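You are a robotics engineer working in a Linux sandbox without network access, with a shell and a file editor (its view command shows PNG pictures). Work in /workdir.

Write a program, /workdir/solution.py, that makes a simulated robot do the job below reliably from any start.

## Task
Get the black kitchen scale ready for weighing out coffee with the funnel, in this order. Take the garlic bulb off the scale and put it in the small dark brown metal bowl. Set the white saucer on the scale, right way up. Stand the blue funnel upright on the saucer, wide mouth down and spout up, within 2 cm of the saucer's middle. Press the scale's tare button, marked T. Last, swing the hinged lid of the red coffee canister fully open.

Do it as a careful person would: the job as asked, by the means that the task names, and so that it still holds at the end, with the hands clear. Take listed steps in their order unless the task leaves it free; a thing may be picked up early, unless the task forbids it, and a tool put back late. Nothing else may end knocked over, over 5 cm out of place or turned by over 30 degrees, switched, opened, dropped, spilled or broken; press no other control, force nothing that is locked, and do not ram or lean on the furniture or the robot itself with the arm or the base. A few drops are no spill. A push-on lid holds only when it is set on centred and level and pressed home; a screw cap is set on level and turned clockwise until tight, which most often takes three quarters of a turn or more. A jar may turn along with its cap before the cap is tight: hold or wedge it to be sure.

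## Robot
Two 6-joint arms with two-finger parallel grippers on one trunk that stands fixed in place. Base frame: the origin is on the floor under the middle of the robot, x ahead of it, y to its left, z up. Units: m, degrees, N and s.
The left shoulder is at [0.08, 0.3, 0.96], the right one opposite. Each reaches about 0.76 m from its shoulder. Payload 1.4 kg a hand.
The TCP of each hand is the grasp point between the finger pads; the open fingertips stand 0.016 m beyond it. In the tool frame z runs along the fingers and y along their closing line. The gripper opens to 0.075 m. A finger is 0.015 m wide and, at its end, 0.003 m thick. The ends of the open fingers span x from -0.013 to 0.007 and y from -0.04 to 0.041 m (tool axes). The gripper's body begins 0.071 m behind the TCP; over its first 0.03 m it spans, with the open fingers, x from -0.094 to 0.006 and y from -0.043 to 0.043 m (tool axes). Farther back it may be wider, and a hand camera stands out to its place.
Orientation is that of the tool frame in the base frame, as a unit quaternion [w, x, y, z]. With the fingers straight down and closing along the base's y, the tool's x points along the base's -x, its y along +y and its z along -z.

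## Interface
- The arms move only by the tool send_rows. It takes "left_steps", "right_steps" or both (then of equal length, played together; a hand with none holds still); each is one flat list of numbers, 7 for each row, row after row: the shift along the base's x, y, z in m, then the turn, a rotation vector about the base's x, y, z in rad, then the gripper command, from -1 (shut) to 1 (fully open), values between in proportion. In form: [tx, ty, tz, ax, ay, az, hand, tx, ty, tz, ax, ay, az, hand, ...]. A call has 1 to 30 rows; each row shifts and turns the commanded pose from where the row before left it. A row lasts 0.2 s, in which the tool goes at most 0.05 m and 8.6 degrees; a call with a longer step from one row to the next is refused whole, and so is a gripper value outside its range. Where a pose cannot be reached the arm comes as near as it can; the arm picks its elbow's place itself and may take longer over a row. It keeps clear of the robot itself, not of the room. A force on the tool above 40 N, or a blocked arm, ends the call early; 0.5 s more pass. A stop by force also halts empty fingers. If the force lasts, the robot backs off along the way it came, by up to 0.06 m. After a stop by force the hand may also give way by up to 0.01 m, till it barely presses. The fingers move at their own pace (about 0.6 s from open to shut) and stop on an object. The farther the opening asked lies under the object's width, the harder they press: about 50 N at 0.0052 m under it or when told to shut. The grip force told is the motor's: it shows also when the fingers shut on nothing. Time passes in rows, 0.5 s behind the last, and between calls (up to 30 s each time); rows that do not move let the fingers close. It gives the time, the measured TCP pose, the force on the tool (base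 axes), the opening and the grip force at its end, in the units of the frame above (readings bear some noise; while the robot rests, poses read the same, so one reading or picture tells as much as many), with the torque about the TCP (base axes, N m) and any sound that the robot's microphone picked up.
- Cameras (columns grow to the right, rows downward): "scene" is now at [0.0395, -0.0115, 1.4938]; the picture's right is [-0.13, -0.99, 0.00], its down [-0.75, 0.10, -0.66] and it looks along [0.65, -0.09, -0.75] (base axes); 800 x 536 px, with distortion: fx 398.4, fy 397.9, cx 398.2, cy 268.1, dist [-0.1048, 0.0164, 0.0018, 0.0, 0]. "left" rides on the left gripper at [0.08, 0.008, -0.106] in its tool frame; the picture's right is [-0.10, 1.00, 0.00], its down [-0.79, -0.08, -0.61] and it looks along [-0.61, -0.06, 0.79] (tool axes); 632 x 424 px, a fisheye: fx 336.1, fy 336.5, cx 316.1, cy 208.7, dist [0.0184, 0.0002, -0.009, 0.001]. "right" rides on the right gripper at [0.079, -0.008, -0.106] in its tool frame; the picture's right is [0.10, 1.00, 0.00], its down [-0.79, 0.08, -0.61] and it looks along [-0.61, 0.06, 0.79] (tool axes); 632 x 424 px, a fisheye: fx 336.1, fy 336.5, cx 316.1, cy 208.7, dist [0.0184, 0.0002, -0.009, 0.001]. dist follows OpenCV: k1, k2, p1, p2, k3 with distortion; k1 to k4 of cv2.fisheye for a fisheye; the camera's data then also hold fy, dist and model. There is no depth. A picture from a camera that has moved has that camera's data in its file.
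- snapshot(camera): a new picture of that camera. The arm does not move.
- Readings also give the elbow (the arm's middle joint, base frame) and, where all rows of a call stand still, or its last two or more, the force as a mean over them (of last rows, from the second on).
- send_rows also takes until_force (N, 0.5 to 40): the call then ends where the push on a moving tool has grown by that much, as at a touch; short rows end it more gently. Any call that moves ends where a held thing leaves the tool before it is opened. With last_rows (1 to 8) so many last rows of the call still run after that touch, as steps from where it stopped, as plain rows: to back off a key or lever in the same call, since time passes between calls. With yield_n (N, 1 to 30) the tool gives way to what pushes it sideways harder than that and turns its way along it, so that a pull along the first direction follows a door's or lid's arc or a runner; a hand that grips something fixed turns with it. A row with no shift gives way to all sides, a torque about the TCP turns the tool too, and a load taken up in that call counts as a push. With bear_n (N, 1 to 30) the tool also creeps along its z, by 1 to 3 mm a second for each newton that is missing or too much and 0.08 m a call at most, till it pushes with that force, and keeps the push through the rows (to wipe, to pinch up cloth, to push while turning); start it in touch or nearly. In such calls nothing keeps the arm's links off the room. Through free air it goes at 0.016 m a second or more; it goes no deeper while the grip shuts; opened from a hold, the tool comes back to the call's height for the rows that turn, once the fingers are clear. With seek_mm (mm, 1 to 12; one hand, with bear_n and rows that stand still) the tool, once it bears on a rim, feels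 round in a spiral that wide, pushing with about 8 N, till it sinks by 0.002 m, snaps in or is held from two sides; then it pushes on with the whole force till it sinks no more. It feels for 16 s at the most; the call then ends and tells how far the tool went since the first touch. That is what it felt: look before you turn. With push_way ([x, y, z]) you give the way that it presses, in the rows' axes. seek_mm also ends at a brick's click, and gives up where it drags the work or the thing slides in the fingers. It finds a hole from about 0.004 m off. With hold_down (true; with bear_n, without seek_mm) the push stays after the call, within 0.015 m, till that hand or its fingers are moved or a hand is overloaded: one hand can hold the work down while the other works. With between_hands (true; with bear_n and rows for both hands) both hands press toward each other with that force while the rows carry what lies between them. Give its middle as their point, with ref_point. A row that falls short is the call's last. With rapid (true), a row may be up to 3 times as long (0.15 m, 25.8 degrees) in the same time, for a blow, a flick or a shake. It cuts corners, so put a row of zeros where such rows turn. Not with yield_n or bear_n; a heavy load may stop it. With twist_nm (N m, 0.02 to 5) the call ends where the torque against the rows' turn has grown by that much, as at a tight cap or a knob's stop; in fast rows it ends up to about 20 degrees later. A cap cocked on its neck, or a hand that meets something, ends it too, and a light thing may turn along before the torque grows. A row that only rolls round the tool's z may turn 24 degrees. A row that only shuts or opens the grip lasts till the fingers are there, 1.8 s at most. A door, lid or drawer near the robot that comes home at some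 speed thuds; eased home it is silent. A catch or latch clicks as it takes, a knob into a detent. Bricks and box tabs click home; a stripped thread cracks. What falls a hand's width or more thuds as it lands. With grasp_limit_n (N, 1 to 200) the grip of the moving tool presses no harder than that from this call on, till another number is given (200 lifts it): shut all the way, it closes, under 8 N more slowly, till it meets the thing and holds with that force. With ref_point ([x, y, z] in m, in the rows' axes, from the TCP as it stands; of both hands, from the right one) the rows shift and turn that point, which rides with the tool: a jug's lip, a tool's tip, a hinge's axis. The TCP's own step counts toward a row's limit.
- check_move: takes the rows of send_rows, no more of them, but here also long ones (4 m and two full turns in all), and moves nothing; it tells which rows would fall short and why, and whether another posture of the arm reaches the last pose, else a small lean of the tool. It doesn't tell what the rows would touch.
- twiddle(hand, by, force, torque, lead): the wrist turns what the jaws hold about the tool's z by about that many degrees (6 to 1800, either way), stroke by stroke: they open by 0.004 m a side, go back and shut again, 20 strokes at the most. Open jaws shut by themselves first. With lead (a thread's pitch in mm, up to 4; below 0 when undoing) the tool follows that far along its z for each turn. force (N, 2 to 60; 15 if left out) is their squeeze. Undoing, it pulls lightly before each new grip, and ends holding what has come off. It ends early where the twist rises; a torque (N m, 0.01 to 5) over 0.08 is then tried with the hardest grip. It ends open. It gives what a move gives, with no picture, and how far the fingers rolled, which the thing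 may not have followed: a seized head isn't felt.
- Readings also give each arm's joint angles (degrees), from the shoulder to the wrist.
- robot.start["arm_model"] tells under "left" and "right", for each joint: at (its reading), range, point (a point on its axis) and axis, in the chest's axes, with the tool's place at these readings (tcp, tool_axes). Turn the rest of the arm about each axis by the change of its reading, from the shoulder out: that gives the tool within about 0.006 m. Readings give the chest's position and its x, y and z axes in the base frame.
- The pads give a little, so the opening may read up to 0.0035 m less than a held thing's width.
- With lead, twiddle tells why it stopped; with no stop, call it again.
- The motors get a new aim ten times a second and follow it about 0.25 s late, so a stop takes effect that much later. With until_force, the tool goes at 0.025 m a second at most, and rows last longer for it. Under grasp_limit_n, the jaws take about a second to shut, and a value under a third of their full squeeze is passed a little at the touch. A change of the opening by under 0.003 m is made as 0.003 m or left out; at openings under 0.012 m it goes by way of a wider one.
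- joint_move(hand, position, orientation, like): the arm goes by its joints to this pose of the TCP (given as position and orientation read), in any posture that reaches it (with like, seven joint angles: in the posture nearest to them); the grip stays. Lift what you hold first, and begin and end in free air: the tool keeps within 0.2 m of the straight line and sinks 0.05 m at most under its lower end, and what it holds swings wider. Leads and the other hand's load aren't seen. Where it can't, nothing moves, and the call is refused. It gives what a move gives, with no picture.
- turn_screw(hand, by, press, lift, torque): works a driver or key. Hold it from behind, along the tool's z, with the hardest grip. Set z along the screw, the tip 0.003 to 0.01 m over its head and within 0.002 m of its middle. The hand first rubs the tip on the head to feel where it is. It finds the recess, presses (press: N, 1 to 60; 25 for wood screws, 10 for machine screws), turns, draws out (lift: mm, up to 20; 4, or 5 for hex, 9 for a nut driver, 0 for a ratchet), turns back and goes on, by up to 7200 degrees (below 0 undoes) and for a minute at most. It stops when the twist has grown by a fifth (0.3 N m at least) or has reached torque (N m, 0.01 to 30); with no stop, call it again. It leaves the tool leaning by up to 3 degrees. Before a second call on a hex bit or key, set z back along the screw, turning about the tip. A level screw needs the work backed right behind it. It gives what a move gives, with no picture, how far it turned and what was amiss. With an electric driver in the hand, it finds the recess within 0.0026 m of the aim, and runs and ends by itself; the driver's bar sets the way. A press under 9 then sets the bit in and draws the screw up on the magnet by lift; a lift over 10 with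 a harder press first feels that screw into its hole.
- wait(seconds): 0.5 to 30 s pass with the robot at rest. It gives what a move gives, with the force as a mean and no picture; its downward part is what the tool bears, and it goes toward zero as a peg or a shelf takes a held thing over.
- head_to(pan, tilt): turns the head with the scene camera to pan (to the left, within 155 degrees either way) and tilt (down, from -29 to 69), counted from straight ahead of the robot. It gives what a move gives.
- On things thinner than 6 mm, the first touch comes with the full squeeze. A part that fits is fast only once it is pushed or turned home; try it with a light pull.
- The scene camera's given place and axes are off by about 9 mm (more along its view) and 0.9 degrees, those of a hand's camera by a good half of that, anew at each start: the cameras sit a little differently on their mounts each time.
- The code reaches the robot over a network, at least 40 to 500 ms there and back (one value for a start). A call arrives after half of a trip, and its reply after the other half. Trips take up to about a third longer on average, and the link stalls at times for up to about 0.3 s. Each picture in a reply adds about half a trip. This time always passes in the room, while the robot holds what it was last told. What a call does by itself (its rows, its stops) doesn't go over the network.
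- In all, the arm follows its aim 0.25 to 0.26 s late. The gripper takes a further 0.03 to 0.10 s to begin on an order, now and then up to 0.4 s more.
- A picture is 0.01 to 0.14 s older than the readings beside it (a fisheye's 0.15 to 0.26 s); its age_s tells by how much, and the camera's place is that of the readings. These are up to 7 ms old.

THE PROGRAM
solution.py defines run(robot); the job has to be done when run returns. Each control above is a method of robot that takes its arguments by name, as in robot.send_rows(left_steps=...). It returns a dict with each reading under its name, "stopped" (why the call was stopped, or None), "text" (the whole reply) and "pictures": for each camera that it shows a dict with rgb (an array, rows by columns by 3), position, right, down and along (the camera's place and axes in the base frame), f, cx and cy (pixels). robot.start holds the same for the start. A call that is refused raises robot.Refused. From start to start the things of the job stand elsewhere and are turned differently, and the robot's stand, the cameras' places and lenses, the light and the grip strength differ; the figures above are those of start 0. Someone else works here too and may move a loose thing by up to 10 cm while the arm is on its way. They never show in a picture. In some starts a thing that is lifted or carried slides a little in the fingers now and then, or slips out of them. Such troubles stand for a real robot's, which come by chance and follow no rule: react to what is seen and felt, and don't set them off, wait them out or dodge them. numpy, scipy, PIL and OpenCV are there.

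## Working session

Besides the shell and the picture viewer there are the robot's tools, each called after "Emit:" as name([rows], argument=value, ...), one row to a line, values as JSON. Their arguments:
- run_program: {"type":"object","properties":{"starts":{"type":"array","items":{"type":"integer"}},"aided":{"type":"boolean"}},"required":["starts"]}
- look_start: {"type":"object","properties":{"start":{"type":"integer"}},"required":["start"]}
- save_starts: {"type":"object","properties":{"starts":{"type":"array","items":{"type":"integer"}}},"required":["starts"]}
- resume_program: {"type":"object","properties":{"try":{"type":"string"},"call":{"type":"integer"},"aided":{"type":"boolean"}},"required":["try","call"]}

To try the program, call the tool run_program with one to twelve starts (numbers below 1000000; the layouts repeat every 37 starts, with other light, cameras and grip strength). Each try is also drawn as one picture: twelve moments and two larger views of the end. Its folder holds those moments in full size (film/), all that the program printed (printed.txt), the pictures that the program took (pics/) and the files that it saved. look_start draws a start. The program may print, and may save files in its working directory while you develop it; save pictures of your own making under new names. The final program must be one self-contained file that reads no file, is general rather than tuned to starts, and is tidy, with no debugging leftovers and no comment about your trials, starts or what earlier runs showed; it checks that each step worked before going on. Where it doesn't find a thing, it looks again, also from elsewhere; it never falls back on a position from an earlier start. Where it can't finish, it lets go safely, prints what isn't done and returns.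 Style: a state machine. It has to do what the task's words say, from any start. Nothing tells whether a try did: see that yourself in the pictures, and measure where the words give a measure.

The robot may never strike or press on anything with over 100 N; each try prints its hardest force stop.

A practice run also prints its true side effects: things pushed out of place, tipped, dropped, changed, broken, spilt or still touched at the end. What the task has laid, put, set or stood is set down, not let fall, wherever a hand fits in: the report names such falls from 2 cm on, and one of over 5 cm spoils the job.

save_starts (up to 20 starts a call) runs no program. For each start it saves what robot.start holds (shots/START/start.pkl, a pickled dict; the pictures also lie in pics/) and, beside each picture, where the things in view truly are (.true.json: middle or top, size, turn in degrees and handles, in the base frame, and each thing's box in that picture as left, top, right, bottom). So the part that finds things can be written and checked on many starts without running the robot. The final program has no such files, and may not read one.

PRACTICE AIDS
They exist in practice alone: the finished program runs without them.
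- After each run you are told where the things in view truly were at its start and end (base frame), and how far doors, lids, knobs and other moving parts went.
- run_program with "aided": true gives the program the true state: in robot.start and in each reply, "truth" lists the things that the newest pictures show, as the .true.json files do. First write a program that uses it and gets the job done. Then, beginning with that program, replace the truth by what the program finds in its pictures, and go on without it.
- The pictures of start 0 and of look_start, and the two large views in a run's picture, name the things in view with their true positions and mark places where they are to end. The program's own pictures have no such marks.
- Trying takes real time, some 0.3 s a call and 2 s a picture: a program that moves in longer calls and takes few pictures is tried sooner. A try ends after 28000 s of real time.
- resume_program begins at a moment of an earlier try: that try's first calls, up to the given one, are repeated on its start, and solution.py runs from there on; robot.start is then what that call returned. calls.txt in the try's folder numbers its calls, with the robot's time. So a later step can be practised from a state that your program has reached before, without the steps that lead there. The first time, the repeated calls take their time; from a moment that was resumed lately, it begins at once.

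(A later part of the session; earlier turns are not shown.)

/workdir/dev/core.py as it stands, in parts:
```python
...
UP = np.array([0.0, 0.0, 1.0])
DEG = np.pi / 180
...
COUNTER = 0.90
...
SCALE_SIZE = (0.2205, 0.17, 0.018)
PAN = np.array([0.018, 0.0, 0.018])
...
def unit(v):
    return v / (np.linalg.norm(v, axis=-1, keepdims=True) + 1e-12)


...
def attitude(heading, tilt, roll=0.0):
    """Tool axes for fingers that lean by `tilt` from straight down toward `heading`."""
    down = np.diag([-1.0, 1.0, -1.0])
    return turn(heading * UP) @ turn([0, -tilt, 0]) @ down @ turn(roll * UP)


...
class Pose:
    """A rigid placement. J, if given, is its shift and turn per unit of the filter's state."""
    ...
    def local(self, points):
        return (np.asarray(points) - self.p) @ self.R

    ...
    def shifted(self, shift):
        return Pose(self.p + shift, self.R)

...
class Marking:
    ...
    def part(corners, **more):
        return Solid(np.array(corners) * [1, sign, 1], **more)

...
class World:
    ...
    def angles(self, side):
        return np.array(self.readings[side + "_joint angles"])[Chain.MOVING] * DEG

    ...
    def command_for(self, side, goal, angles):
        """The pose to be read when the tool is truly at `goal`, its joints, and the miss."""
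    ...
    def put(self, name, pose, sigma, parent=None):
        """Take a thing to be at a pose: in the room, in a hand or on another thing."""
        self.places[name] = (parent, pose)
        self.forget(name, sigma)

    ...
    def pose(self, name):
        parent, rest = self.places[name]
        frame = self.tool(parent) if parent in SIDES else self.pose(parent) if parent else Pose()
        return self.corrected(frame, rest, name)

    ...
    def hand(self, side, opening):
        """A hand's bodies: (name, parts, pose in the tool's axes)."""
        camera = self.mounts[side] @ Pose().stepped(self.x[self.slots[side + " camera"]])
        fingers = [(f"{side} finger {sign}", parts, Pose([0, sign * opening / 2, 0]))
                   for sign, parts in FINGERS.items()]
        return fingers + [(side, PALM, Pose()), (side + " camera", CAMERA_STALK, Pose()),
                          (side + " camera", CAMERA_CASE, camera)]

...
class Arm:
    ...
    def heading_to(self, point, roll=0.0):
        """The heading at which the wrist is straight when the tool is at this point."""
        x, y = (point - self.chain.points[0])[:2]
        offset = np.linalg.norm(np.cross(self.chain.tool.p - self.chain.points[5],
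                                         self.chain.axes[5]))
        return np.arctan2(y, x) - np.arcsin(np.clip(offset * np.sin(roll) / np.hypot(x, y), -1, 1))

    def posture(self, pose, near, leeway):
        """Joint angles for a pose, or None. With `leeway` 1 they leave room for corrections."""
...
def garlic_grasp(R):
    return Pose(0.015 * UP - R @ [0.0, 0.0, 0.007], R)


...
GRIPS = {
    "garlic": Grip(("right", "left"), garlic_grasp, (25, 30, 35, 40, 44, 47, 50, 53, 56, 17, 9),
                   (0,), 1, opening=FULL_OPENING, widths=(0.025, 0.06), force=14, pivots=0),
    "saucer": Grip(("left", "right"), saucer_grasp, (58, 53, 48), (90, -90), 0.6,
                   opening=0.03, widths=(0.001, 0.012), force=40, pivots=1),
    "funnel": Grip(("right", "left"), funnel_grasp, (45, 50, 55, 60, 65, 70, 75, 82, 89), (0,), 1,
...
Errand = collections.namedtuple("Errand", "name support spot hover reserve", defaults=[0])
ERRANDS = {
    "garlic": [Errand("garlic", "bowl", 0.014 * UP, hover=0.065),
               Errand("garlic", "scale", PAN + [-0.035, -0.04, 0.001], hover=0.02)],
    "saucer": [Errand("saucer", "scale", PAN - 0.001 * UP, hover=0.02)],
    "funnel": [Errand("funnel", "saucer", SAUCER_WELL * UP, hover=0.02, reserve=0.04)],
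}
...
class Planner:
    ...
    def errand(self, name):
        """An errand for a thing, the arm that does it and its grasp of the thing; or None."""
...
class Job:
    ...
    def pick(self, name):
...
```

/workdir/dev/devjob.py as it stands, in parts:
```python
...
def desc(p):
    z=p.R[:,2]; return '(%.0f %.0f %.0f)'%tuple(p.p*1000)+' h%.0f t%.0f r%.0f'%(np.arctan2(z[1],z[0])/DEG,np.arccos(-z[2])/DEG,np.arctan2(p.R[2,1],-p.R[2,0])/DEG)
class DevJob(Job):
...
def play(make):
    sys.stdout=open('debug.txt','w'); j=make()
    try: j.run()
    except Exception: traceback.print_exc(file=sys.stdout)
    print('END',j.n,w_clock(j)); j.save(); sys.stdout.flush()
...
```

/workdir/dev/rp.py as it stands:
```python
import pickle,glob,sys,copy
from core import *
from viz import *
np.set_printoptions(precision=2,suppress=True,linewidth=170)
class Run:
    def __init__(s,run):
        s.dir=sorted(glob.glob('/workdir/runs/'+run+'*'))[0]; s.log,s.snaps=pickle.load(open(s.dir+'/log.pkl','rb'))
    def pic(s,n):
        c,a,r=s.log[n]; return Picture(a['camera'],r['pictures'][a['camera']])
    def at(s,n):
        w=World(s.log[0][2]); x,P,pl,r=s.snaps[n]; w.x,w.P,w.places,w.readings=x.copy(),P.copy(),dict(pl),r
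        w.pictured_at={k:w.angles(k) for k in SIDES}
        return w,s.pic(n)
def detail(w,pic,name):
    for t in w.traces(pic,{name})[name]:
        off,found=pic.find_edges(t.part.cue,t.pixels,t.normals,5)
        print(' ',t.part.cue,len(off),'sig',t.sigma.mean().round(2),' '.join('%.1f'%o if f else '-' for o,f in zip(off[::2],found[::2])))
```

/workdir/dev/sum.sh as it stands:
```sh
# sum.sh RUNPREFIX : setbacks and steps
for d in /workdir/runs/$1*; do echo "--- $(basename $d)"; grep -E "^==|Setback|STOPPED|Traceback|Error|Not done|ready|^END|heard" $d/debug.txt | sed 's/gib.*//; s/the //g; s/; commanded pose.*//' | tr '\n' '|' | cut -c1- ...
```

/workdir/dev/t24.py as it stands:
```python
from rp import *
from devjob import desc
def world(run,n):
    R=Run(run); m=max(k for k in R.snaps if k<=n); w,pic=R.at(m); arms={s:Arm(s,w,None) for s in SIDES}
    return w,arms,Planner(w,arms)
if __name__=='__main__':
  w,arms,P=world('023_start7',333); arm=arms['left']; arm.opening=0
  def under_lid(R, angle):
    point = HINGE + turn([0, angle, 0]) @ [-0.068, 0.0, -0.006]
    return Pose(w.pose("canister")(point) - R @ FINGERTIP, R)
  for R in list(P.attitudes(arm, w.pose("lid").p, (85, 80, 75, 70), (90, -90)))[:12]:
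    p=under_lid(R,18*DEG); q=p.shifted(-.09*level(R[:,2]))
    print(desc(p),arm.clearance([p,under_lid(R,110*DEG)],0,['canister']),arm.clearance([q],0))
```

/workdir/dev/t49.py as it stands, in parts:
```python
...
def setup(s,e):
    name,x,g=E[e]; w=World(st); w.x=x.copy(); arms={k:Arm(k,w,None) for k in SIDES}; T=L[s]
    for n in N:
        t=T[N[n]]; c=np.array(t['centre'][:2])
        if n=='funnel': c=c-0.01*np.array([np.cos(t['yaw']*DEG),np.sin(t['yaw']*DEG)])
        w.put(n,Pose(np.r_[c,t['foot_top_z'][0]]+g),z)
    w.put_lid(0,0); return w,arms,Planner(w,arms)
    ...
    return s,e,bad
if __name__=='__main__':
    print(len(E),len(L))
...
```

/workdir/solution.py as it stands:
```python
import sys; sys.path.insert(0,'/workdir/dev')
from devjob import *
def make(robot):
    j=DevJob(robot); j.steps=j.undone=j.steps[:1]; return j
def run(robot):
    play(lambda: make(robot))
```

```bash
cd /workdir; cp dev/sol_v4.py solution.py; sh dev/sum.sh 044; cut -c1-150 runs/044_start2024/debug.txt | head -70
```

```text
--- 044_start2024
== garlic in bowl | #31 STOPPED stopped in row 1 (right hand): held thing left tool|Setback: right arm was stopped: stopped in row 1 (right hand): held thing left tool|== garlic in bowl |Setback: garlic is not where it was.|== garlic in bowl |The scale is ready and canister is open.|END 94 140.1|

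--- 044_start2026
== garlic in bowl |Setback: garlic is not where it was.|== garlic in bowl |The scale is ready and canister is open.|END 62 102.9|

 #1 t2 l -> (230 300 1050) h0 t22 r0 via1 err [3. 1. 2.] 0.5deg lead [-3. -1. -2.] w75.0
 #2 t5 r -> (230 -300 1050) h0 t22 r0 via1 err [3. 0. 1.] 0.5deg lead [-3. -1. -1.] w75.0
 #5 look scene  
 #5 search canister True 0.5s  can+
 #5 search scale True 0.6s  sca+
 #5 search saucer True 1.4s  sau+(-12 -13 -0)
 #5 search funnel True 0.6s  fun+(-21 -15 0)
 #5 search bowl True 0.4s  bow+(-20 -15 -0)
 #5 search garlic True 0.3s  gar+(-16 -17 -0)
== the garlic in the bowl gib False zero False
 #6 look right  can+ sca+ sau+(-9 -13 0) fun+(-14 -16 -0) bow+(-16 -14 -0) lid+0/-0 
 #7 t17 r -> (592 -57 989) h25 t47 r0 via1 err [ 2. -5.  6.] 0.9deg lead [-2.  5. -6.] w75.0
 #9 look right  can+(6 2 -0)y-1/0 sca+(0 0 -0) fun+(-2 -1 -0) gar+(1 -1 1) lid+0/-0 
 #10 t22 r -> (609 -49 973) h25 t47 r0  err [-1.  0. -1.] 0.4deg lead [-1.  4. -5.] w75.0
 #12 look right  can+(5 1 -0)y-1/0 sca+(0 0 -0) fun+(-2 -1 -0) gar+(1 -1 1) lid+0/-0 
 #13 t25 r -> (626 -41 956) h25 t47 r0  err [0. 1. 5.] 0.6deg lead [-1.  3. -9.] w75.0
 #14 t26 r -> (626 -41 956) h25 t47 r0  err [-1.  1. -6.] 1.0deg lead [-1.  2. -4.] w75.0
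 #15 t27 r -> (626 -41 956) h25 t47 r0  err [ -1.   1. -10.] 1.0deg lead [0. 2. 6.] w75.0
 #16 t28 r -> (626 -41 956) h25 t47 r0  err [0. 1. 8.] 0.9deg lead [-1.  1. -2.] w75.0
 #18 look right  can+(4 1 -0)y-1/0 fun+(-2 -0 -0) lid+0/-0 
 #19 look scene  can+(3 0 -0)y-1/0 sca+(0 0 -0) sau+(2 1 -0) bowX lid+0/-0 
 #20 t33 r -> (643 -32 939) h25 t47 r0  err [-13.  -4.  25.] 1.6deg lead [0. 0. 0.] w75.0
 #21 t34 r -> (643 -32 939) h25 t47 r0  err [-12.  -4.  18.] 1.0deg lead [0. 0. 0.] w75.0
 #22 t34 r -> (643 -32 939) h25 t47 r0  err [-12.  -5.   6.] 0.5deg lead [0. 0. 0.] w75.0
 #23 t35 r -> (643 -32 939) h25 t47 r0  err [-12.  -4.   9.] 0.6deg lead [0. 0. 0.] w75.0
 #25 look right  can+(3 0 -0)y-1/0 fun+(-1 -0 -0) lid+0/-0 
 #26 look scene  can+(3 0 -0)y-1/0 sca+(0 0 -0) sau+(2 1 -0) bowX(-2 0 -0) lid+0/-0 
 #27 t40 r -> (642 -31 939) h25 t47 r0  err [-10.  -3.   3.] 0.6deg lead [0. 0. 0.] w75.0
 #28 t40 r -> (642 -31 939) h25 t47 r0  err [-10.  -4.   2.] 0.6deg lead [0. 0. 0.] w75.0
 #29 t41 r -> (642 -31 939) h25 t47 r0  err [-7. -1. 16.] 1.9deg lead [0. 0. 0.] w75.0
 #30 t42 r -> (642 -31 939) h25 t47 r0  err [-9. -3.  8.] 0.7deg lead [0. 0. 0.] w75.0
 #31 STOPPED stopped in row 1 (right hand): the held thing left the tool; the commanded pose is now the measured one
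 #31 grip 0.075 0.1 0.0285 5.8
Setback: the right arm was stopped: stopped in row 1 (right hand): the held thing left the tool; the commanded pose is now the measured one.
 #33 grip 0.075 0.1 0.0473 0.3
 #34 t51 r -> (587 -57 1014) h24 t50 r-1  err [ -0.  -0. -16.] 1.6deg lead [ 1.  0. 16.] w47.3
 #35 t55 r -> (230 -300 1050) h0 t22 r0 via1 err [ 2.  0. -7.] 0.5deg lead [-2. -0.  7.] w47.3
 #36 grip 0.075 0.0 0.075 0.2
 #39 look scene  can+ sca+ sau+(3 1 -0) fun+(-1 -0 -0) bow+(-2 0 -0) gar+(11 -17 21)L0/44 lid+0/-0 
== the garlic in the bowl gib False zero False
 #40 look right  can+ sca+ sau+(2 1 -0) fun+(-1 -0 -0) bow+(-2 0 -0) lid+0/-0 
 #41 t65 r -> (588 -57 984) h25 t53 r0 via1 err [-2. -3. -6.] 1.3deg lead [3. 3. 6.] w75.0
 #43 look right  can+(2 0 -0)y-0/0 sca+(0 0 -0) fun+(-1 -0 -0) garX(11 -17 21)L0/44 lid+0/-0 
 #44 look scene  can+(2 0 -0)y-1/0 sca+(0 0 -0) sau+(2 1 -0) lid+0/-0 
Setback: the garlic is not where it was.
 #46 t75 r -> (230 -300 1050) h0 t22 r0 via1 err [ 1.  2. -7.] 0.4deg lead [-1. -2.  7.] w75.0
 #49 look scene  can+ sca+ sau+(2 1 -0) fun+(-1 -0 -0) bow+(-2 -0 -0) gar+(3 -7 21)L0/44 lid+0/-0 
== the garlic in the bowl gib False zero False
 #50 look right  can+ sca+ sau+(2 2 -0) fun+(-1 -0 -0) bow+(-2 -0 -0) lid+0/-0 
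 #51 t84 r -> (581 -47 984) h26 t53 r0 via1 err [-2. -4. -6.] 1.4deg lead [2. 4. 6.] w75.0
 #53 look right  can+(2 1 -1)y-0/0 sca+(0 0 -0) sau+(2 1 -0) fun+(-1 -0 -1) gar+(2 -6 22)L0/44 lid+0/-0 
 #54 t87 r -> (598 -37 969) h26 t53 r0  err [2. 0. 3.] 0.7deg lead [0. 3. 3.] w75.0
 #56 look right  can+(2 0 -1)y0/0 sca+(0 0 -0) fun+(-1 -0 -1) gar+(1 -5 22)L0/44 lid+0/-0 
 #57 t91 r -> (615 -28 954) h26 t53 r0  err [-1. -1. -1.] 0.2deg lead [2. 4. 4.] w75.0
 #59 look right  can+(2 0 -1)y0/0 fun+(-1 -0 -1) lid+0/-0 
 #60 look scene  can+(2 0 -1)y-0/0 sca+(0 0 -0) sau+(2 1 -0) lid+0/-0 
 #61 t96 r -> (633 -19 939) h26 t53 r0  err [1. 2. 3.] 0.2deg lead [0. 2. 1.] w75.0
 #62 t97 r -> (633 -19 939) h26 t53 r0  err [ 1.  1. -4.] 0.3deg lead [-1.  0.  5.] w75.0
 #63 t98 r -> (633 -19 939) h26 t53 r0  err [ 1.  1. -4.] 0.2deg lead [-2. -1.  9.] w75.0
 #64 t99 r -> (633 -19 939) h26 t53 r0  err [ 0.  0. -4.] 0.3deg lead [-2. -1. 13.] w75.0
 #66 look right  canX(2 0 -1)y-1/0 fun+(-1 -0 -1) lid+0/-0 
 #67 look scene  can+(2 0 -1)y-1/0 sca+(0 0 -0) sau+(2 1 -0) bowX lid+0/-0 
 #68 t103 r -> (633 -19 939) h26 t53 r0  err [-0. -1. -3.] 0.5deg lead [-1. -0. 17.] w75.0
 #69 t104 r -> (633 -19 939) h26 t53 r0  err [-1. -1. -2.] 0.6deg lead [-0.  0. 19.] w75.0
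 #70 t105 r -> (633 -19 939) h26 t53 r0  err [-1. -0. -1.] 0.4deg lead [ 1.  1. 21.] w75.0
 #71 t106 r -> (633 -19 939) h26 t53 r0  err [ 1. -0.  5.] 0.7deg lead [ 0.  1. 15.] w75.0
 #72 grip 0.075 0.2 0.0435 15.5
 #74 look right  canX(2 0 -1)y-1/0 funX(-1 -0 -1) lid+0/-0 
 #75 t113 r -> (633 -19 974) h26 t53 r0  err [-1.  0.  8.] 0.8deg lead [3. 0. 7.] w43.5
 #77 look right  can+(2 0 -1)y-1/0 sca+(0 0 -0) fun+(-1 -0 -1) lid+0/-0 
```

```bash
cd /workdir/dev; cat > t52.py <<'E'
from t24 import *
R=Run('044_start2024')
for n in (5,6,9,12,18,25,39,53,56):
    w,arms,P=world('044_start2024',n); a=arms['right']
    if n in(5,39):
        e,ar,g=P.errand('garlic'); print(desc(w.pose('garlic')@g))
    goal=w.pose('garlic')@g
    _,ang,miss=w.command_for('right',goal,w.angles('right'))
    print(n,ang/DEG,round(miss*1000,1))
for n in (20,21,27): print(R.log[n][2]['text'][:400])
E
python3 t52.py
```

```text
(637 -35 938) h25 t47 r0
5 [24.7 55.8 42.2 35.  90.   0. ] 0.0
6 [25.1 72.5 13.7 48.7 89.8 -0.4] 0.7
9 [25.4 66.1 23.4 43.1 89.8  0. ] 12.3
12 [25.4 78.  12.  56.4 90.  -0. ] 6.4
18 [25.4 79.  12.  57.  90.1  0.2] 6.8
25 [25.3 67.5 20.1 45.2 90.2  0.4] 44.7
(642 -32 939) h25 t53 r0
39 [25.4 57.7 42.3 27.8 90.3  0.4] 0.2
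53 [26.9 57.  43.4 27.6 91.5  1.3] 0.0
56 [27.1 56.6 44.2 27.  91.6  1.4] 0.0
clock: 32.7
left_position: [0.2316, 0.3012, 1.0519]
left_orientation: [0.193, 0.002, 0.981, 0.001]
left_ft_force: [1.3, -0.6, 1.2]
left_torque: [0.02, 0.0, 0.01]
left_grip_width: 0.075
left_gripper_force: 0.1
left_joint angles: [-0.2, -29.4, 0.0, 109.6, 77.6, 90.1, -0.4]
left_elbow: [-0.0489, 0.2999, 1.1899]
right_position: [0.6422, -0.022, 0.9615]
right_orientation: [0.395, -0.201, 0.892, 0.089]

clock: 33.5
left_position: [0.2316, 0.3012, 1.0519]
left_orientation: [0.193, 0.002, 0.981, 0.001]
left_ft_force: [1.1, -1.0, 0.7]
left_torque: [0.05, -0.01, 0.0]
left_grip_width: 0.075
left_gripper_force: 0.1
left_joint angles: [-0.2, -29.4, 0.0, 109.6, 77.6, 90.1, -0.4]
left_elbow: [-0.0489, 0.2999, 1.1899]
right_position: [0.6432, -0.022, 0.9549]
right_orientation: [0.39, -0.202, 0.894, 0.089]

clock: 39.5
left_position: [0.2315, 0.3012, 1.0518]
left_orientation: [0.192, 0.001, 0.981, 0.001]
left_ft_force: [0.8, -0.5, 0.4]
left_torque: [0.03, -0.01, 0.03]
left_grip_width: 0.075
left_gripper_force: 0.1
left_joint angles: [-0.2, -29.4, 0.0, 109.6, 77.7, 90.0, -0.4]
left_elbow: [-0.0489, 0.2999, 1.1899]
right_position: [0.6443, -0.022, 0.9394]
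right_orientation: [0.383, -0.202, 0.897, 0.087
```

```bash
cd /workdir/dev; cat > t53.py <<'E'
from t49 import *
from devjob import desc
def scene(k):
    rng=np.random.default_rng(k); s=sorted(L)[k%len(L)]; w,arms,P=setup(s,int(rng.integers(len(E))))
    a,b=w.pose('garlic').p,w.pose('bowl').p; p=a+(b-a)*rng.uniform(0.15,0.85)+np.r_[rng.normal(0,.025,2),0]
    sc=w.pose('scale').p; half=np.array(SCALE_SIZE[:2])/2
    d=abs(p-sc)[:2]-half
    if (d<-0.005).all(): p[2]=COUNTER+.018; w.put('garlic',Pose(p),z); return w,arms,P,'on'
    p[2]=COUNTER
    for it in range(6):
        for n,r in(('funnel',.0555+.021),('bowl',.062)):
            v=(p-w.pose(n).p)*[1,1,0]
            if np.linalg.norm(v)<r:
                if it<5: p=p+unit(v)*(r-np.linalg.norm(v))
                else: w.put(n,w.pose(n).shifted(-unit(v)*(r-np.linalg.norm(v))),z)
        d=abs(p-sc)[:2]-half-0.021
        if (d<0).all(): i=np.argmax(d); p[i]-=d[i]*np.sign((p-sc)[i])
    w.put('garlic',Pose(p),z); return w,arms,P,'off'
def one(k):
    w,arms,P,kind=scene(k); t=time.process_time(); r=P.errand('garlic'); g=w.pose('garlic').p
    return k,kind,r and (r[0].support,r[1].side,desc(w.pose('garlic')@r[2])),[((w.pose(n).p-g)[:2]*1000).round().astype(int).tolist() for n in('scale','funnel','bowl')],(g[:2]*1000).round(),time.process_time()-t
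if __name__=='__main__':
    with mp.Pool() as p: res=p.map(one,range(int(sys.argv[1])),2)
    print(collections.Counter((r[1],r[2] and r[2][:2]) for r in res),'max t',max(r[-1] for r in res))
    for r in res:
        if not r[2]: print(r[0],*r[3:5])
    pickle.dump(res,open('t53.pkl','wb'))
E
time python3 t53.py 150
```

```text
Counter({('off', ('bowl', 'right')): 80, ('on', ('bowl', 'right')): 38, ('off', None): 27, ('off', ('scale', 'left')): 4, ('on', ('scale', 'left')): 1}) max t 11.241777556000002
12 [[64, 209], [149, 13], [-32, -62]] [ 563. -202.]
14 [[54, 167], [121, -24], [-18, -59]] [ 526. -105.]
16 [[40, 106], [46, -61], [-48, -212]] [493. -98.]
19 [[68, 181], [100, -34], [-44, -44]] [ 566. -122.]
23 [[79, 246], [124, 35], [-29, -65]] [ 553. -194.]
28 [[79, 166], [77, -5], [-54, -30]] [ 492. -211.]
31 [[-10, 106], [49, -59], [-122, -112]] [ 594. -148.]
32 [[20, 111], [24, -213], [-51, -78]] [ 566. -112.]
34 [[9, 153], [100, -17], [-72, -62]] [ 614. -155.]
35 [[33, 106], [96, -109], [-48, -122]] [554. -51.]
38 [[-34, 116], [60, -55], [-109, -199]] [ 610. -106.]
51 [[20, 106], [87, -85], [-52, -120]] [562. -63.]
54 [[57, 106], [95, -77], [-62, -143]] [ 533. -145.]
60 [[24, 106], [69, -105], [-84, -205]] [609. -42.]
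65 [[-32, 106], [-36, -68], [-165, -90]] [ 615. -142.]
72 [[36, 106], [99, -109], [-45, -122]] [541. -60.]
75 [[-34, 106], [60, -65], [-109, -209]] [ 604. -101.]
77 [[1, 106], [39, -66], [-118, -61]] [ 572. -158.]
78 [[70, 176], [113, -25], [-9, -61]] [ 514. -129.]
86 [[26, 106], [111, -90], [-70, -165]] [ 601. -110.]
102 [[43, 106], [41, -65], [-90, -90]] [ 538. -142.]
108 [[18, 160], [109, -10], [-63, -55]] [ 622. -155.]
109 [[56, 171], [119, -44], [-25, -57]] [ 526. -119.]
113 [[-5, 119], [44, -70], [-132, -146]] [ 591. -120.]
137 [[-5, 122], [77, -41], [-92, -205]] [ 587. -119.]
143 [[40, 135], [44, -189], [-31, -54]] [ 542. -147.]
148 [[-5, 119], [94, -55], [-111, -152]] [642. -64.]
real	3m23.867s
user	5m57.553s
sys	0m1.295s
```

```bash
cd /workdir/dev; cat > t54.py <<'E'
from t53 import *
res=pickle.load(open('t53.pkl','rb')); bad=[r[0] for r in res if not r[2]]
def gaps(w,side,poses,opening):
    bodies=[(parts,pose) for _,parts,pose in w.hand(side,opening)]
    skin=np.vstack([pose(part.skin) for parts,pose in bodies for part in parts if isinstance(part,Solid)])
    obs={n:(SHAPES[n],w.pose(n)) for n in('scale','funnel','bowl')}
    def f(poses):
        out={}
        pts=np.vstack([p(skin) for p in poses]); out['counter']=pts[:,2].min()-COUNTER
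        for n,(parts,pl) in obs.items():
            l=pl.local(pts); out[n]=min(part.gap(l) for part in parts if isinstance(part,Solid))
        return out
    return f
def two(k):
    w,arms,P,kind=scene(k); g=w.pose('garlic'); out=[]
    for side in('right','left'):
        a=arms[side]; F={o:gaps(w,side,None,o) for o in(.075,.062)}
        for sw in range(-120,121,15):
            for t in(0,9,17,25,33,40,47,54):
                for ro in(0,):
                    R=attitude(a.heading_to(g.p)+sw*DEG,t*DEG,ro*DEG); p=g@garlic_grasp(R); ps=[p,p.shifted(.03*UP),p.shifted(-.07*R[:,2])]
                    if a.posture(p,None,.3) is None or a.posture(ps[1],None,.3) is None: continue
                    for o in F: out.append((side,sw,t,ro,o,F[o](ps)))
    return k,out
if __name__=='__main__':
    with mp.Pool() as p: R=p.map(two,bad,1)
    pickle.dump(R,open('t54.pkl','wb'))
    for k,out in R:
        s=''
        for o in(.075,.062):
            c=[x for x in out if x[4]==o]
            if c:
                b=max(c,key=lambda x:min(x[5].values())); m=min(b[5],key=b[5].get); s+=' | %s sw%d t%d %s %.0f'%(b[0][0],b[1],b[2],m,1000*b[5][m])
        print(k,res[k][3],res[k][4],s)
E
time python3 t54.py
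```

```text
12 [[64, 209], [149, 13], [-32, -62]] [ 563. -202.]  | r sw45 t25 bowl 1 | r sw45 t25 bowl -1
14 [[54, 167], [121, -24], [-18, -59]] [ 526. -105.]  | r sw45 t25 bowl -1 | r sw45 t25 bowl -4
16 [[40, 106], [46, -61], [-48, -212]] [493. -98.]  | r sw75 t17 counter 4 | r sw75 t17 counter 4
19 [[68, 181], [100, -34], [-44, -44]] [ 566. -122.]  | r sw15 t25 bowl -4 | r sw30 t33 bowl -6
23 [[79, 246], [124, 35], [-29, -65]] [ 553. -194.]  | r sw45 t25 bowl 0 | r sw45 t25 bowl -1
28 [[79, 166], [77, -5], [-54, -30]] [ 492. -211.]  | r sw0 t9 funnel -1 | r sw15 t25 bowl -2
31 [[-10, 106], [49, -59], [-122, -112]] [ 594. -148.]  | r sw-60 t47 scale -2 | r sw-60 t47 scale -2
32 [[20, 111], [24, -213], [-51, -78]] [ 566. -112.]  | r sw45 t33 bowl -0 | r sw45 t33 bowl -0
34 [[9, 153], [100, -17], [-72, -62]] [ 614. -155.]  | r sw-60 t54 scale -1 | r sw-60 t54 scale -1
35 [[33, 106], [96, -109], [-48, -122]] [554. -51.]  | l sw-30 t47 scale -1 | l sw-30 t47 scale -1
38 [[-34, 116], [60, -55], [-109, -199]] [ 610. -106.]  | r sw-30 t47 scale -2 | r sw-30 t47 scale -2
51 [[20, 106], [87, -85], [-52, -120]] [562. -63.]  | l sw-30 t47 scale -1 | l sw-30 t47 scale -1
54 [[57, 106], [95, -77], [-62, -143]] [ 533. -145.]  | r sw60 t25 counter 4 | r sw60 t25 counter 4
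60 [[24, 106], [69, -105], [-84, -205]] [609. -42.]  | r sw45 t47 scale -1 | r sw45 t47 bowl 0
65 [[-32, 106], [-36, -68], [-165, -90]] [ 615. -142.]  | r sw45 t40 funnel -1 | r sw45 t40 funnel -1
72 [[36, 106], [99, -109], [-45, -122]] [541. -60.]  | l sw-30 t47 scale -1 | l sw-30 t47 scale -1
75 [[-34, 106], [60, -65], [-109, -209]] [ 604. -101.]  | r sw45 t47 funnel -4 | r sw45 t47 scale -1
77 [[1, 106], [39, -66], [-118, -61]] [ 572. -158.]  | r sw-60 t47 scale -2 | r sw-60 t47 scale -2
78 [[70, 176], [113, -25], [-9, -61]] [ 514. -129.]  | r sw60 t25 bowl 0 | r sw60 t25 bowl -1
86 [[26, 106], [111, -90], [-70, -165]] [ 601. -110.]  | r sw15 t40 scale -2 | r sw15 t47 scale -2
102 [[43, 106], [41, -65], [-90, -90]] [ 538. -142.]  | r sw60 t17 funnel -2 | r sw60 t25 funnel 0
108 [[18, 160], [109, -10], [-63, -55]] [ 622. -155.]  | r sw30 t40 bowl -0 | r sw30 t33 bowl -1
109 [[56, 171], [119, -44], [-25, -57]] [ 526. -119.]  | r sw45 t17 counter 4 | r sw45 t17 bowl 3
113 [[-5, 119], [44, -70], [-132, -146]] [ 591. -120.]  | r sw-60 t47 scale -1 | r sw-60 t47 scale 0
137 [[-5, 122], [77, -41], [-92, -205]] [ 587. -119.]  | r sw15 t54 funnel -1 | r sw15 t54 funnel 3
143 [[40, 135], [44, -189], [-31, -54]] [ 542. -147.]  | r sw45 t25 bowl -1 | r sw45 t25 bowl -2
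148 [[-5, 119], [94, -55], [-111, -152]] [642. -64.]  | r sw-30 t47 scale -2 | r sw0 t47 scale -1
real	0m50.115s
user	1m28.848s
sys	0m0.255s
```

```bash
cd /workdir/dev; cat > sol_high.py <<'E'
import sys; sys.path.insert(0,'/workdir/dev')
from devjob import *
def make(robot):
    j=DevJob(robot); st=dict(n=0)
    def go():
        k=st['n']; st['n']+=1
        core.GRIPS['garlic']=core.GRIPS['garlic']._replace(sides=('right',),tilts=(47,50,53),grasp=lambda R: garlic_grasp(R).shifted(0.016*UP))
        core.SWINGS=np.array([0,25,-25,45,-10,10,-40])[np.roll(np.arange(7),-k)]*DEG
        core.ERRANDS['garlic']=[Errand("garlic","scale",PAN+[-0.035,0.03*(-1)**k,0.001],hover=0.02)]
        print('== HIGH',k); return j.pick('garlic')
    j.steps=j.undone=[('x',lambda: st['n']>=4,go)]; return j
def run(robot):
    play(lambda: make(robot))
E
cp sol_high.py ../solution.py
```

```text
(no output)
```

Emit:
run_program(starts=[2,7,19], aided=true)

```text
start 2: the program ran to its end; ended at 172 s after 114 calls; force stops 0; side effects: none; picture: runs/045_start2/film.png
truly, at the start (base frame, m): garlic middle [0.632, 0.006, 0.936], turned -103.0 degrees; copper bowl middle [0.453, -0.265, 0.93], turned -108.0 degrees; saucer middle [0.46, 0.276, 0.911], turned -4.0 degrees; kitchen scale pan top [0.598, 0.0, 0.918], turned -90.0 degrees; funnel middle [0.629, -0.199, 0.962], turned -90.0 degrees; kitchen scale tare button middle [0.494, -0.055, 0.919], slid to -0.0 (shut 0.0, open 0.002); coffee canister lid middle [0.658, 0.2, 0.989], turned to -0.0 degrees (shut 0.0, open 105.0); front right gas knob middle [0.56, 0.55, 0.919], turned to 0.0 degrees (shut 0.0, open 180.0); coffee canister middle [0.66, 0.2, 0.942], turned -90.0 degrees; matches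 box middle [0.68, -0.34, 0.915], turned -90.0 degrees; utensil unit top drawer middle [0.644, -0.215, 0.719], slid to 0.0 (shut 0.0, open 0.43); back right gas knob middle [0.56, 0.613, 0.919], turned to 0.0 degrees (shut 0.0, open 180.0); kitchen scale middle [0.58, 0.0, 0.909], turned -90.0 degrees
truly, at the end (base frame, m): garlic middle [0.561, -0.001, 0.935], turned -79.0 degrees; copper bowl middle [0.453, -0.265, 0.93], turned -108.0 degrees; saucer middle [0.46, 0.276, 0.911], turned -4.0 degrees; kitchen scale pan top [0.598, 0.0, 0.918], turned -90.0 degrees; funnel middle [0.629, -0.199, 0.962], turned -90.0 degrees; kitchen scale tare button middle [0.494, -0.055, 0.919], slid to -0.0 (shut 0.0, open 0.002); coffee canister lid middle [0.658, 0.2, 0.989], turned to -0.0 degrees (shut 0.0, open 105.0); silicone pot grip middle [0.35, -0.542, 1.051], turned -90.0 degrees; oven function knob middle [0.391, -0.577, 1.18], turned to 0.0 degrees (shut 0.0, open 120.0); silicone pot grip middle [0.35, -0.626, 1.051], turned -90.0 degrees; front right gas knob middle [0.56, 0.55, 0.919], turned to 0.0 degrees (shut 0.0, open 180.0); strainer middle [0.6, -0.423, 1.291], turned -90.0 degrees
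truly, parts that move: kitchen scale tare button slides from 0 (shut) to 2 (open) mm: -0 at the start, -0 to -0 on the way, -0 at the end; coffee canister lid turns from 0 (shut) to 105 (open) degrees: -0 at the start, -0 to -0 on the way, -0 at the end; front right gas knob turns from 0 (shut) to 180 (open) degrees: 0 at the start, 0 to 0 on the way, 0 at the end; utensil unit top drawer slides from 0 (shut) to 430 (open) mm: 0 at the start, 0 to 0 on the way, 0 at the end; back right gas knob turns from 0 (shut) to 180 (open) degrees: 0 at the start, 0 to 0 on the way, 0 at the end; oven function knob turns from 0 (shut) to 120 (open) degrees: 0 at the start, 0 to 0 on the way, 0 at the end

start 7: the program ran to its end; ended at 191 s after 112 calls; force stops 0; side effects: none; picture: runs/045_start7/film.png
truly, at the start (base frame, m): garlic middle [0.493, 0.042, 0.936], turned 162.0 degrees; copper bowl middle [0.369, -0.187, 0.93], turned -42.0 degrees; saucer middle [0.371, 0.219, 0.911], turned 108.0 degrees; kitchen scale pan top [0.498, 0.0, 0.918], turned -90.0 degrees; funnel middle [0.574, -0.219, 0.962], turned -90.0 degrees; kitchen scale tare button middle [0.394, -0.055, 0.919], slid to -0.0 (shut 0.0, open 0.002); coffee canister lid middle [0.558, 0.2, 0.989], turned to -0.0 degrees (shut 0.0, open 105.0); matches box middle [0.58, -0.34, 0.915], turned -90.0 degrees; strainer middle [0.5, -0.423, 1.291], turned -90.0 degrees; wooden spoon middle [0.747, -0.198, 1.05], turned -162.0 degrees; coffee canister middle [0.56, 0.2, 0.942], turned -90.0 degrees; tea strainer middle [0.67, -0.434, 1.279], turned -90.0 degrees; kitchen scale middle [0.48, 0.0, 0.909], turned -90.0 degrees; spoon crock middle [0.795, -0.2, 0.975], turned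 -90.0 degrees; utensil unit top drawer middle [0.544, -0.215, 0.719], slid to 0.0 (shut 0.0, open 0.43); wooden spoon middle [0.801, -0.273, 1.089], turned -147.0 degrees
truly, at the end (base frame, m): garlic middle [0.488, -0.017, 0.935], turned 136.0 degrees; copper bowl middle [0.369, -0.187, 0.93], turned -42.0 degrees; saucer middle [0.371, 0.219, 0.911], turned 108.0 degrees; kitchen scale pan top [0.498, 0.0, 0.918], turned -90.0 degrees; funnel middle [0.574, -0.219, 0.962], turned -90.0 degrees; kitchen scale tare button middle [0.394, -0.055, 0.919], slid to -0.0 (shut 0.0, open 0.002); coffee canister lid middle [0.558, 0.2, 0.989], turned to -0.0 degrees (shut 0.0, open 105.0); silicone pot grip middle [0.25, -0.542, 1.051], turned -90.0 degrees; silicone pot grip middle [0.25, -0.626, 1.051], turned -90.0 degrees; strainer middle [0.5, -0.423, 1.291], turned -90.0 degrees; front right gas knob middle [0.46, 0.55, 0.919], turned to 0.0 degrees (shut 0.0, open 180.0); coffee canister middle [0.56, 0.2, 0.942], turned -90.0 degrees; matches box middle [0.58, -0.34, 0.915], turned -90.0 degrees; back right gas knob middle [0.46, 0.612, 0.919], turned to 0.0 degrees (shut 0.0, open 180.0); kitchen scale middle [0.48, 0.0, 0.909], turned -90.0 degrees; printed tea towel middle [0.25, -0.732, 0.968], its own corners [[0.24, -0.674, 0.824], [0.245, -0.783, 0.823], [0.253, -0.786, 0.862], [0.259, -0.675, 0.859]], 6% lying open
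truly, parts that move: kitchen scale tare button slides from 0 (shut) to 2 (open) mm: -0 at the start, -0 to -0 on the way, -0 at the end; coffee canister lid turns from 0 (shut) to 105 (open) degrees: -0 at the start, -0 to -0 on the way, -0 at the end; utensil unit top drawer slides from 0 (shut) to 430 (open) mm: 0 at the start, 0 to 0 on the way, 0 at the end; front right gas knob turns from 0 (shut) to 180 (open) degrees: 0 at the start, 0 to 0 on the way, 0 at the end; back right gas knob turns from 0 (shut) to 180 (open) degrees: 0 at the start, 0 to 0 on the way, 0 at the end

start 19: the program ran to its end; ended at 41 s after 26 calls; force stops 0; side effects: none; picture: runs/045_start19/film.png
truly, at the start (base frame, m): garlic middle [0.668, 0.102, 0.936], turned -90.0 degrees; copper bowl middle [0.518, -0.175, 0.93], turned 140.0 degrees; saucer middle [0.547, 0.33, 0.911], turned -84.0 degrees; kitchen scale pan top [0.648, 0.05, 0.918], turned -90.0 degrees; funnel middle [0.662, -0.175, 0.962], turned -90.0 degrees; kitchen scale tare button middle [0.544, -0.005, 0.919], slid to -0.0 (shut 0.0, open 0.002); coffee canister lid middle [0.708, 0.25, 0.989], turned to -0.0 degrees (shut 0.0, open 105.0); coffee canister middle [0.71, 0.25, 0.942], turned -90.0 degrees; silicone pot grip middle [0.4, -0.575, 1.051], turned -90.0 degrees; matches box middle [0.73, -0.29, 0.915], turned -90.0 degrees; kitchen scale middle [0.63, 0.05, 0.909], turned -90.0 degrees; utensil unit top drawer middle [0.694, -0.165, 0.719], slid to 0.0 (shut 0.0, open 0.43); front right gas knob middle [0.61, 0.6, 0.919], turned to 0.0 degrees (shut 0.0, open 180.0); oven function knob middle [0.441, -0.527, 1.18], turned to 0.0 degrees (shut 0.0, open 120.0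); oven door middle [0.458, -0.697, 0.888], turned to -0.0 degrees (shut 0.0, open 88.0); back right gas knob middle [0.61, 0.663, 0.919], turned to 0.0 degrees (shut 0.0, open 180.0)
truly, at the end (base frame, m): garlic middle [0.668, 0.102, 0.936], turned -90.0 degrees; copper bowl middle [0.518, -0.175, 0.93], turned 140.0 degrees; saucer middle [0.547, 0.33, 0.911], turned -84.0 degrees; kitchen scale pan top [0.648, 0.05, 0.918], turned -90.0 degrees; funnel middle [0.662, -0.175, 0.962], turned -90.0 degrees; kitchen scale tare button middle [0.544, -0.005, 0.919], slid to -0.0 (shut 0.0, open 0.002); coffee canister lid middle [0.708, 0.25, 0.989], turned to -0.0 degrees (shut 0.0, open 105.0); silicone pot grip middle [0.4, -0.492, 1.051], turned -90.0 degrees; silicone pot grip middle [0.4, -0.575, 1.051], turned -90.0 degrees; oven function knob middle [0.441, -0.527, 1.18], turned to 0.0 degrees (shut 0.0, open 120.0); printed tea towel middle [0.4, -0.682, 0.968], its own corners [[0.39, -0.624, 0.824], [0.395, -0.733, 0.823], [0.403, -0.736, 0.862], [0.409, -0.625, 0.859]], 6% lying open
truly, parts that move: kitchen scale tare button slides from 0 (shut) to 2 (open) mm: -0 at the start, -0 to -0 on the way, -0 at the end; coffee canister lid turns from 0 (shut) to 105 (open) degrees: -0 at the start, -0 to -0 on the way, -0 at the end; utensil unit top drawer slides from 0 (shut) to 430 (open) mm: 0 at the start, 0 to 0 on the way, 0 at the end; front right gas knob turns from 0 (shut) to 180 (open) degrees: 0 at the start, 0 to 0 on the way, 0 at the end; oven function knob turns from 0 (shut) to 120 (open) degrees: 0 at the start, 0 to 0 on the way, 0 at the end; oven door turns from 0 (shut) to 88 (open) degrees: -0 at the start, -0 to -0 on the way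, -0 at the end; back right gas knob turns from 0 (shut) to 180 (open) degrees: 0 at the start, 0 to 0 on the way, 0 at the end
```

```bash
cd /workdir; cp dev/sol_v4.py solution.py; for s in 2 7; do echo "--- $s"; grep -E "HIGH|grip|Setback|STOPPED" runs/045_start$s/debug.txt | cut -c1-110 | tr '\n' '|'; echo; done; grep -B3 -A9 -m1 "grip" runs/045_start2/debug.txt | cut -c1-140
```

```text
--- 2
== HIGH 0| #25 grip 0.0751 0.0 0.007 0.1|Setback: the right hand has missed the garlic.| #29 grip 0.0751 0.1 0.0745 0.1|== HIGH 1|Setback: the garlic is not where it was.|== HIGH 2| #63 grip 0.0751 0.1 0.0456 16.3| #82 grip 0.0751 0.1 0.0529 0.0| #87 grip 0.0751 0.1 0.0748 0.1|== HIGH 3| #107 grip 0.0751 0.0 0.0 38.8|Setback: the right hand has missed the garlic.| #111 grip 0.0751 0.1 0.0751 0.0|
--- 7
 #2 grip 0.0749 0.0 0.0749 0.0| #4 grip 0.0749 0.1 0.0749 0.0|== HIGH 0| #24 grip 0.0749 0.0 0.0 22.3|Setback: the right hand has missed the garlic.| #28 grip 0.0749 0.0 0.0749 0.0|== HIGH 1| #47 STOPPED stopped in row 1 (right hand): the held thing left the tool; the commanded pose is now the measur| #47 grip 0.0749 0.1 0.0 34.4|Setback: the right arm was stopped: stopped in row 1 (right hand): the held thing left the tool; the commanded| #51 grip 0.0749 0.0 0.0749 0.1|== HIGH 2| #77 grip 0.0749 0.0 0.0372 11.4| #80 STOPPED stopped in row 1 (right hand): the held thing left the tool; the commanded pose is now the measur|Setback: the right arm was stopped: stopped in row 1 (right hand): the held thing left the tool; the commanded| #84 grip 0.0749 0.1 0.0749 0.1|== HIGH 3| #105 STOPPED stopped in row 2 (right hand): the held thing left the tool; the commanded pose is now the measu| #105 grip 0.0749 0.1 0.0235 0.0|Setback: the right arm was stopped: stopped in row 2 (right hand):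 the held thing left the tool; the commanded| #109 grip 0.0749 0.0 0.0749 0.2|
 #22 look right  can+(-1 1 -0)y1/0 
 #23 look scene  can+(-1 1 -0)y1/0 sca+(0 0 -0) sau+(-3 -2 1) lid+0/-0 
 #24 t37 r -> (625 12 953) h29 t50 r-0  err [-1.  0. -1.] 0.0deg lead [0. 0. 6.] w75.1
 #25 grip 0.0751 0.0 0.007 0.1
Setback: the right hand has missed the garlic.
 #27 t45 r -> (575 -16 1011) h28 t51 r-0  err [ 0.  0. -8.] 0.9deg lead [-1. -0.  8.] w0.0
 #28 t49 r -> (230 -300 1050) h0 t22 r0 via1 err [2. 0. 1.] 0.3deg lead [-2. -1. -1.] w0.0
 #29 grip 0.0751 0.1 0.0745 0.1
 #32 look scene  can+ sca+ sau+(-3 -1 1) fun+(1 1 0) bow+(2 -1 1) gar+(7 -0 19)L0/44 lid+0/-0 
== HIGH 1
 #33 look right  can+ sca+ sau+(-3 -1 1) fun+(2 1 -0) bow+(2 -1 1) 
 #34 t59 r -> (571 -5 1001) h19 t50 r-0 via1 err [-1. -2.  4.] 0.8deg lead [ 1.  2. -4.] w74.5
 #36 look right  can+(-0 1 -0)y1/0 sca+(0 0 -0) fun+(2 1 -0) garX(7 -0 19)L0/44 lid+0/-0 
```

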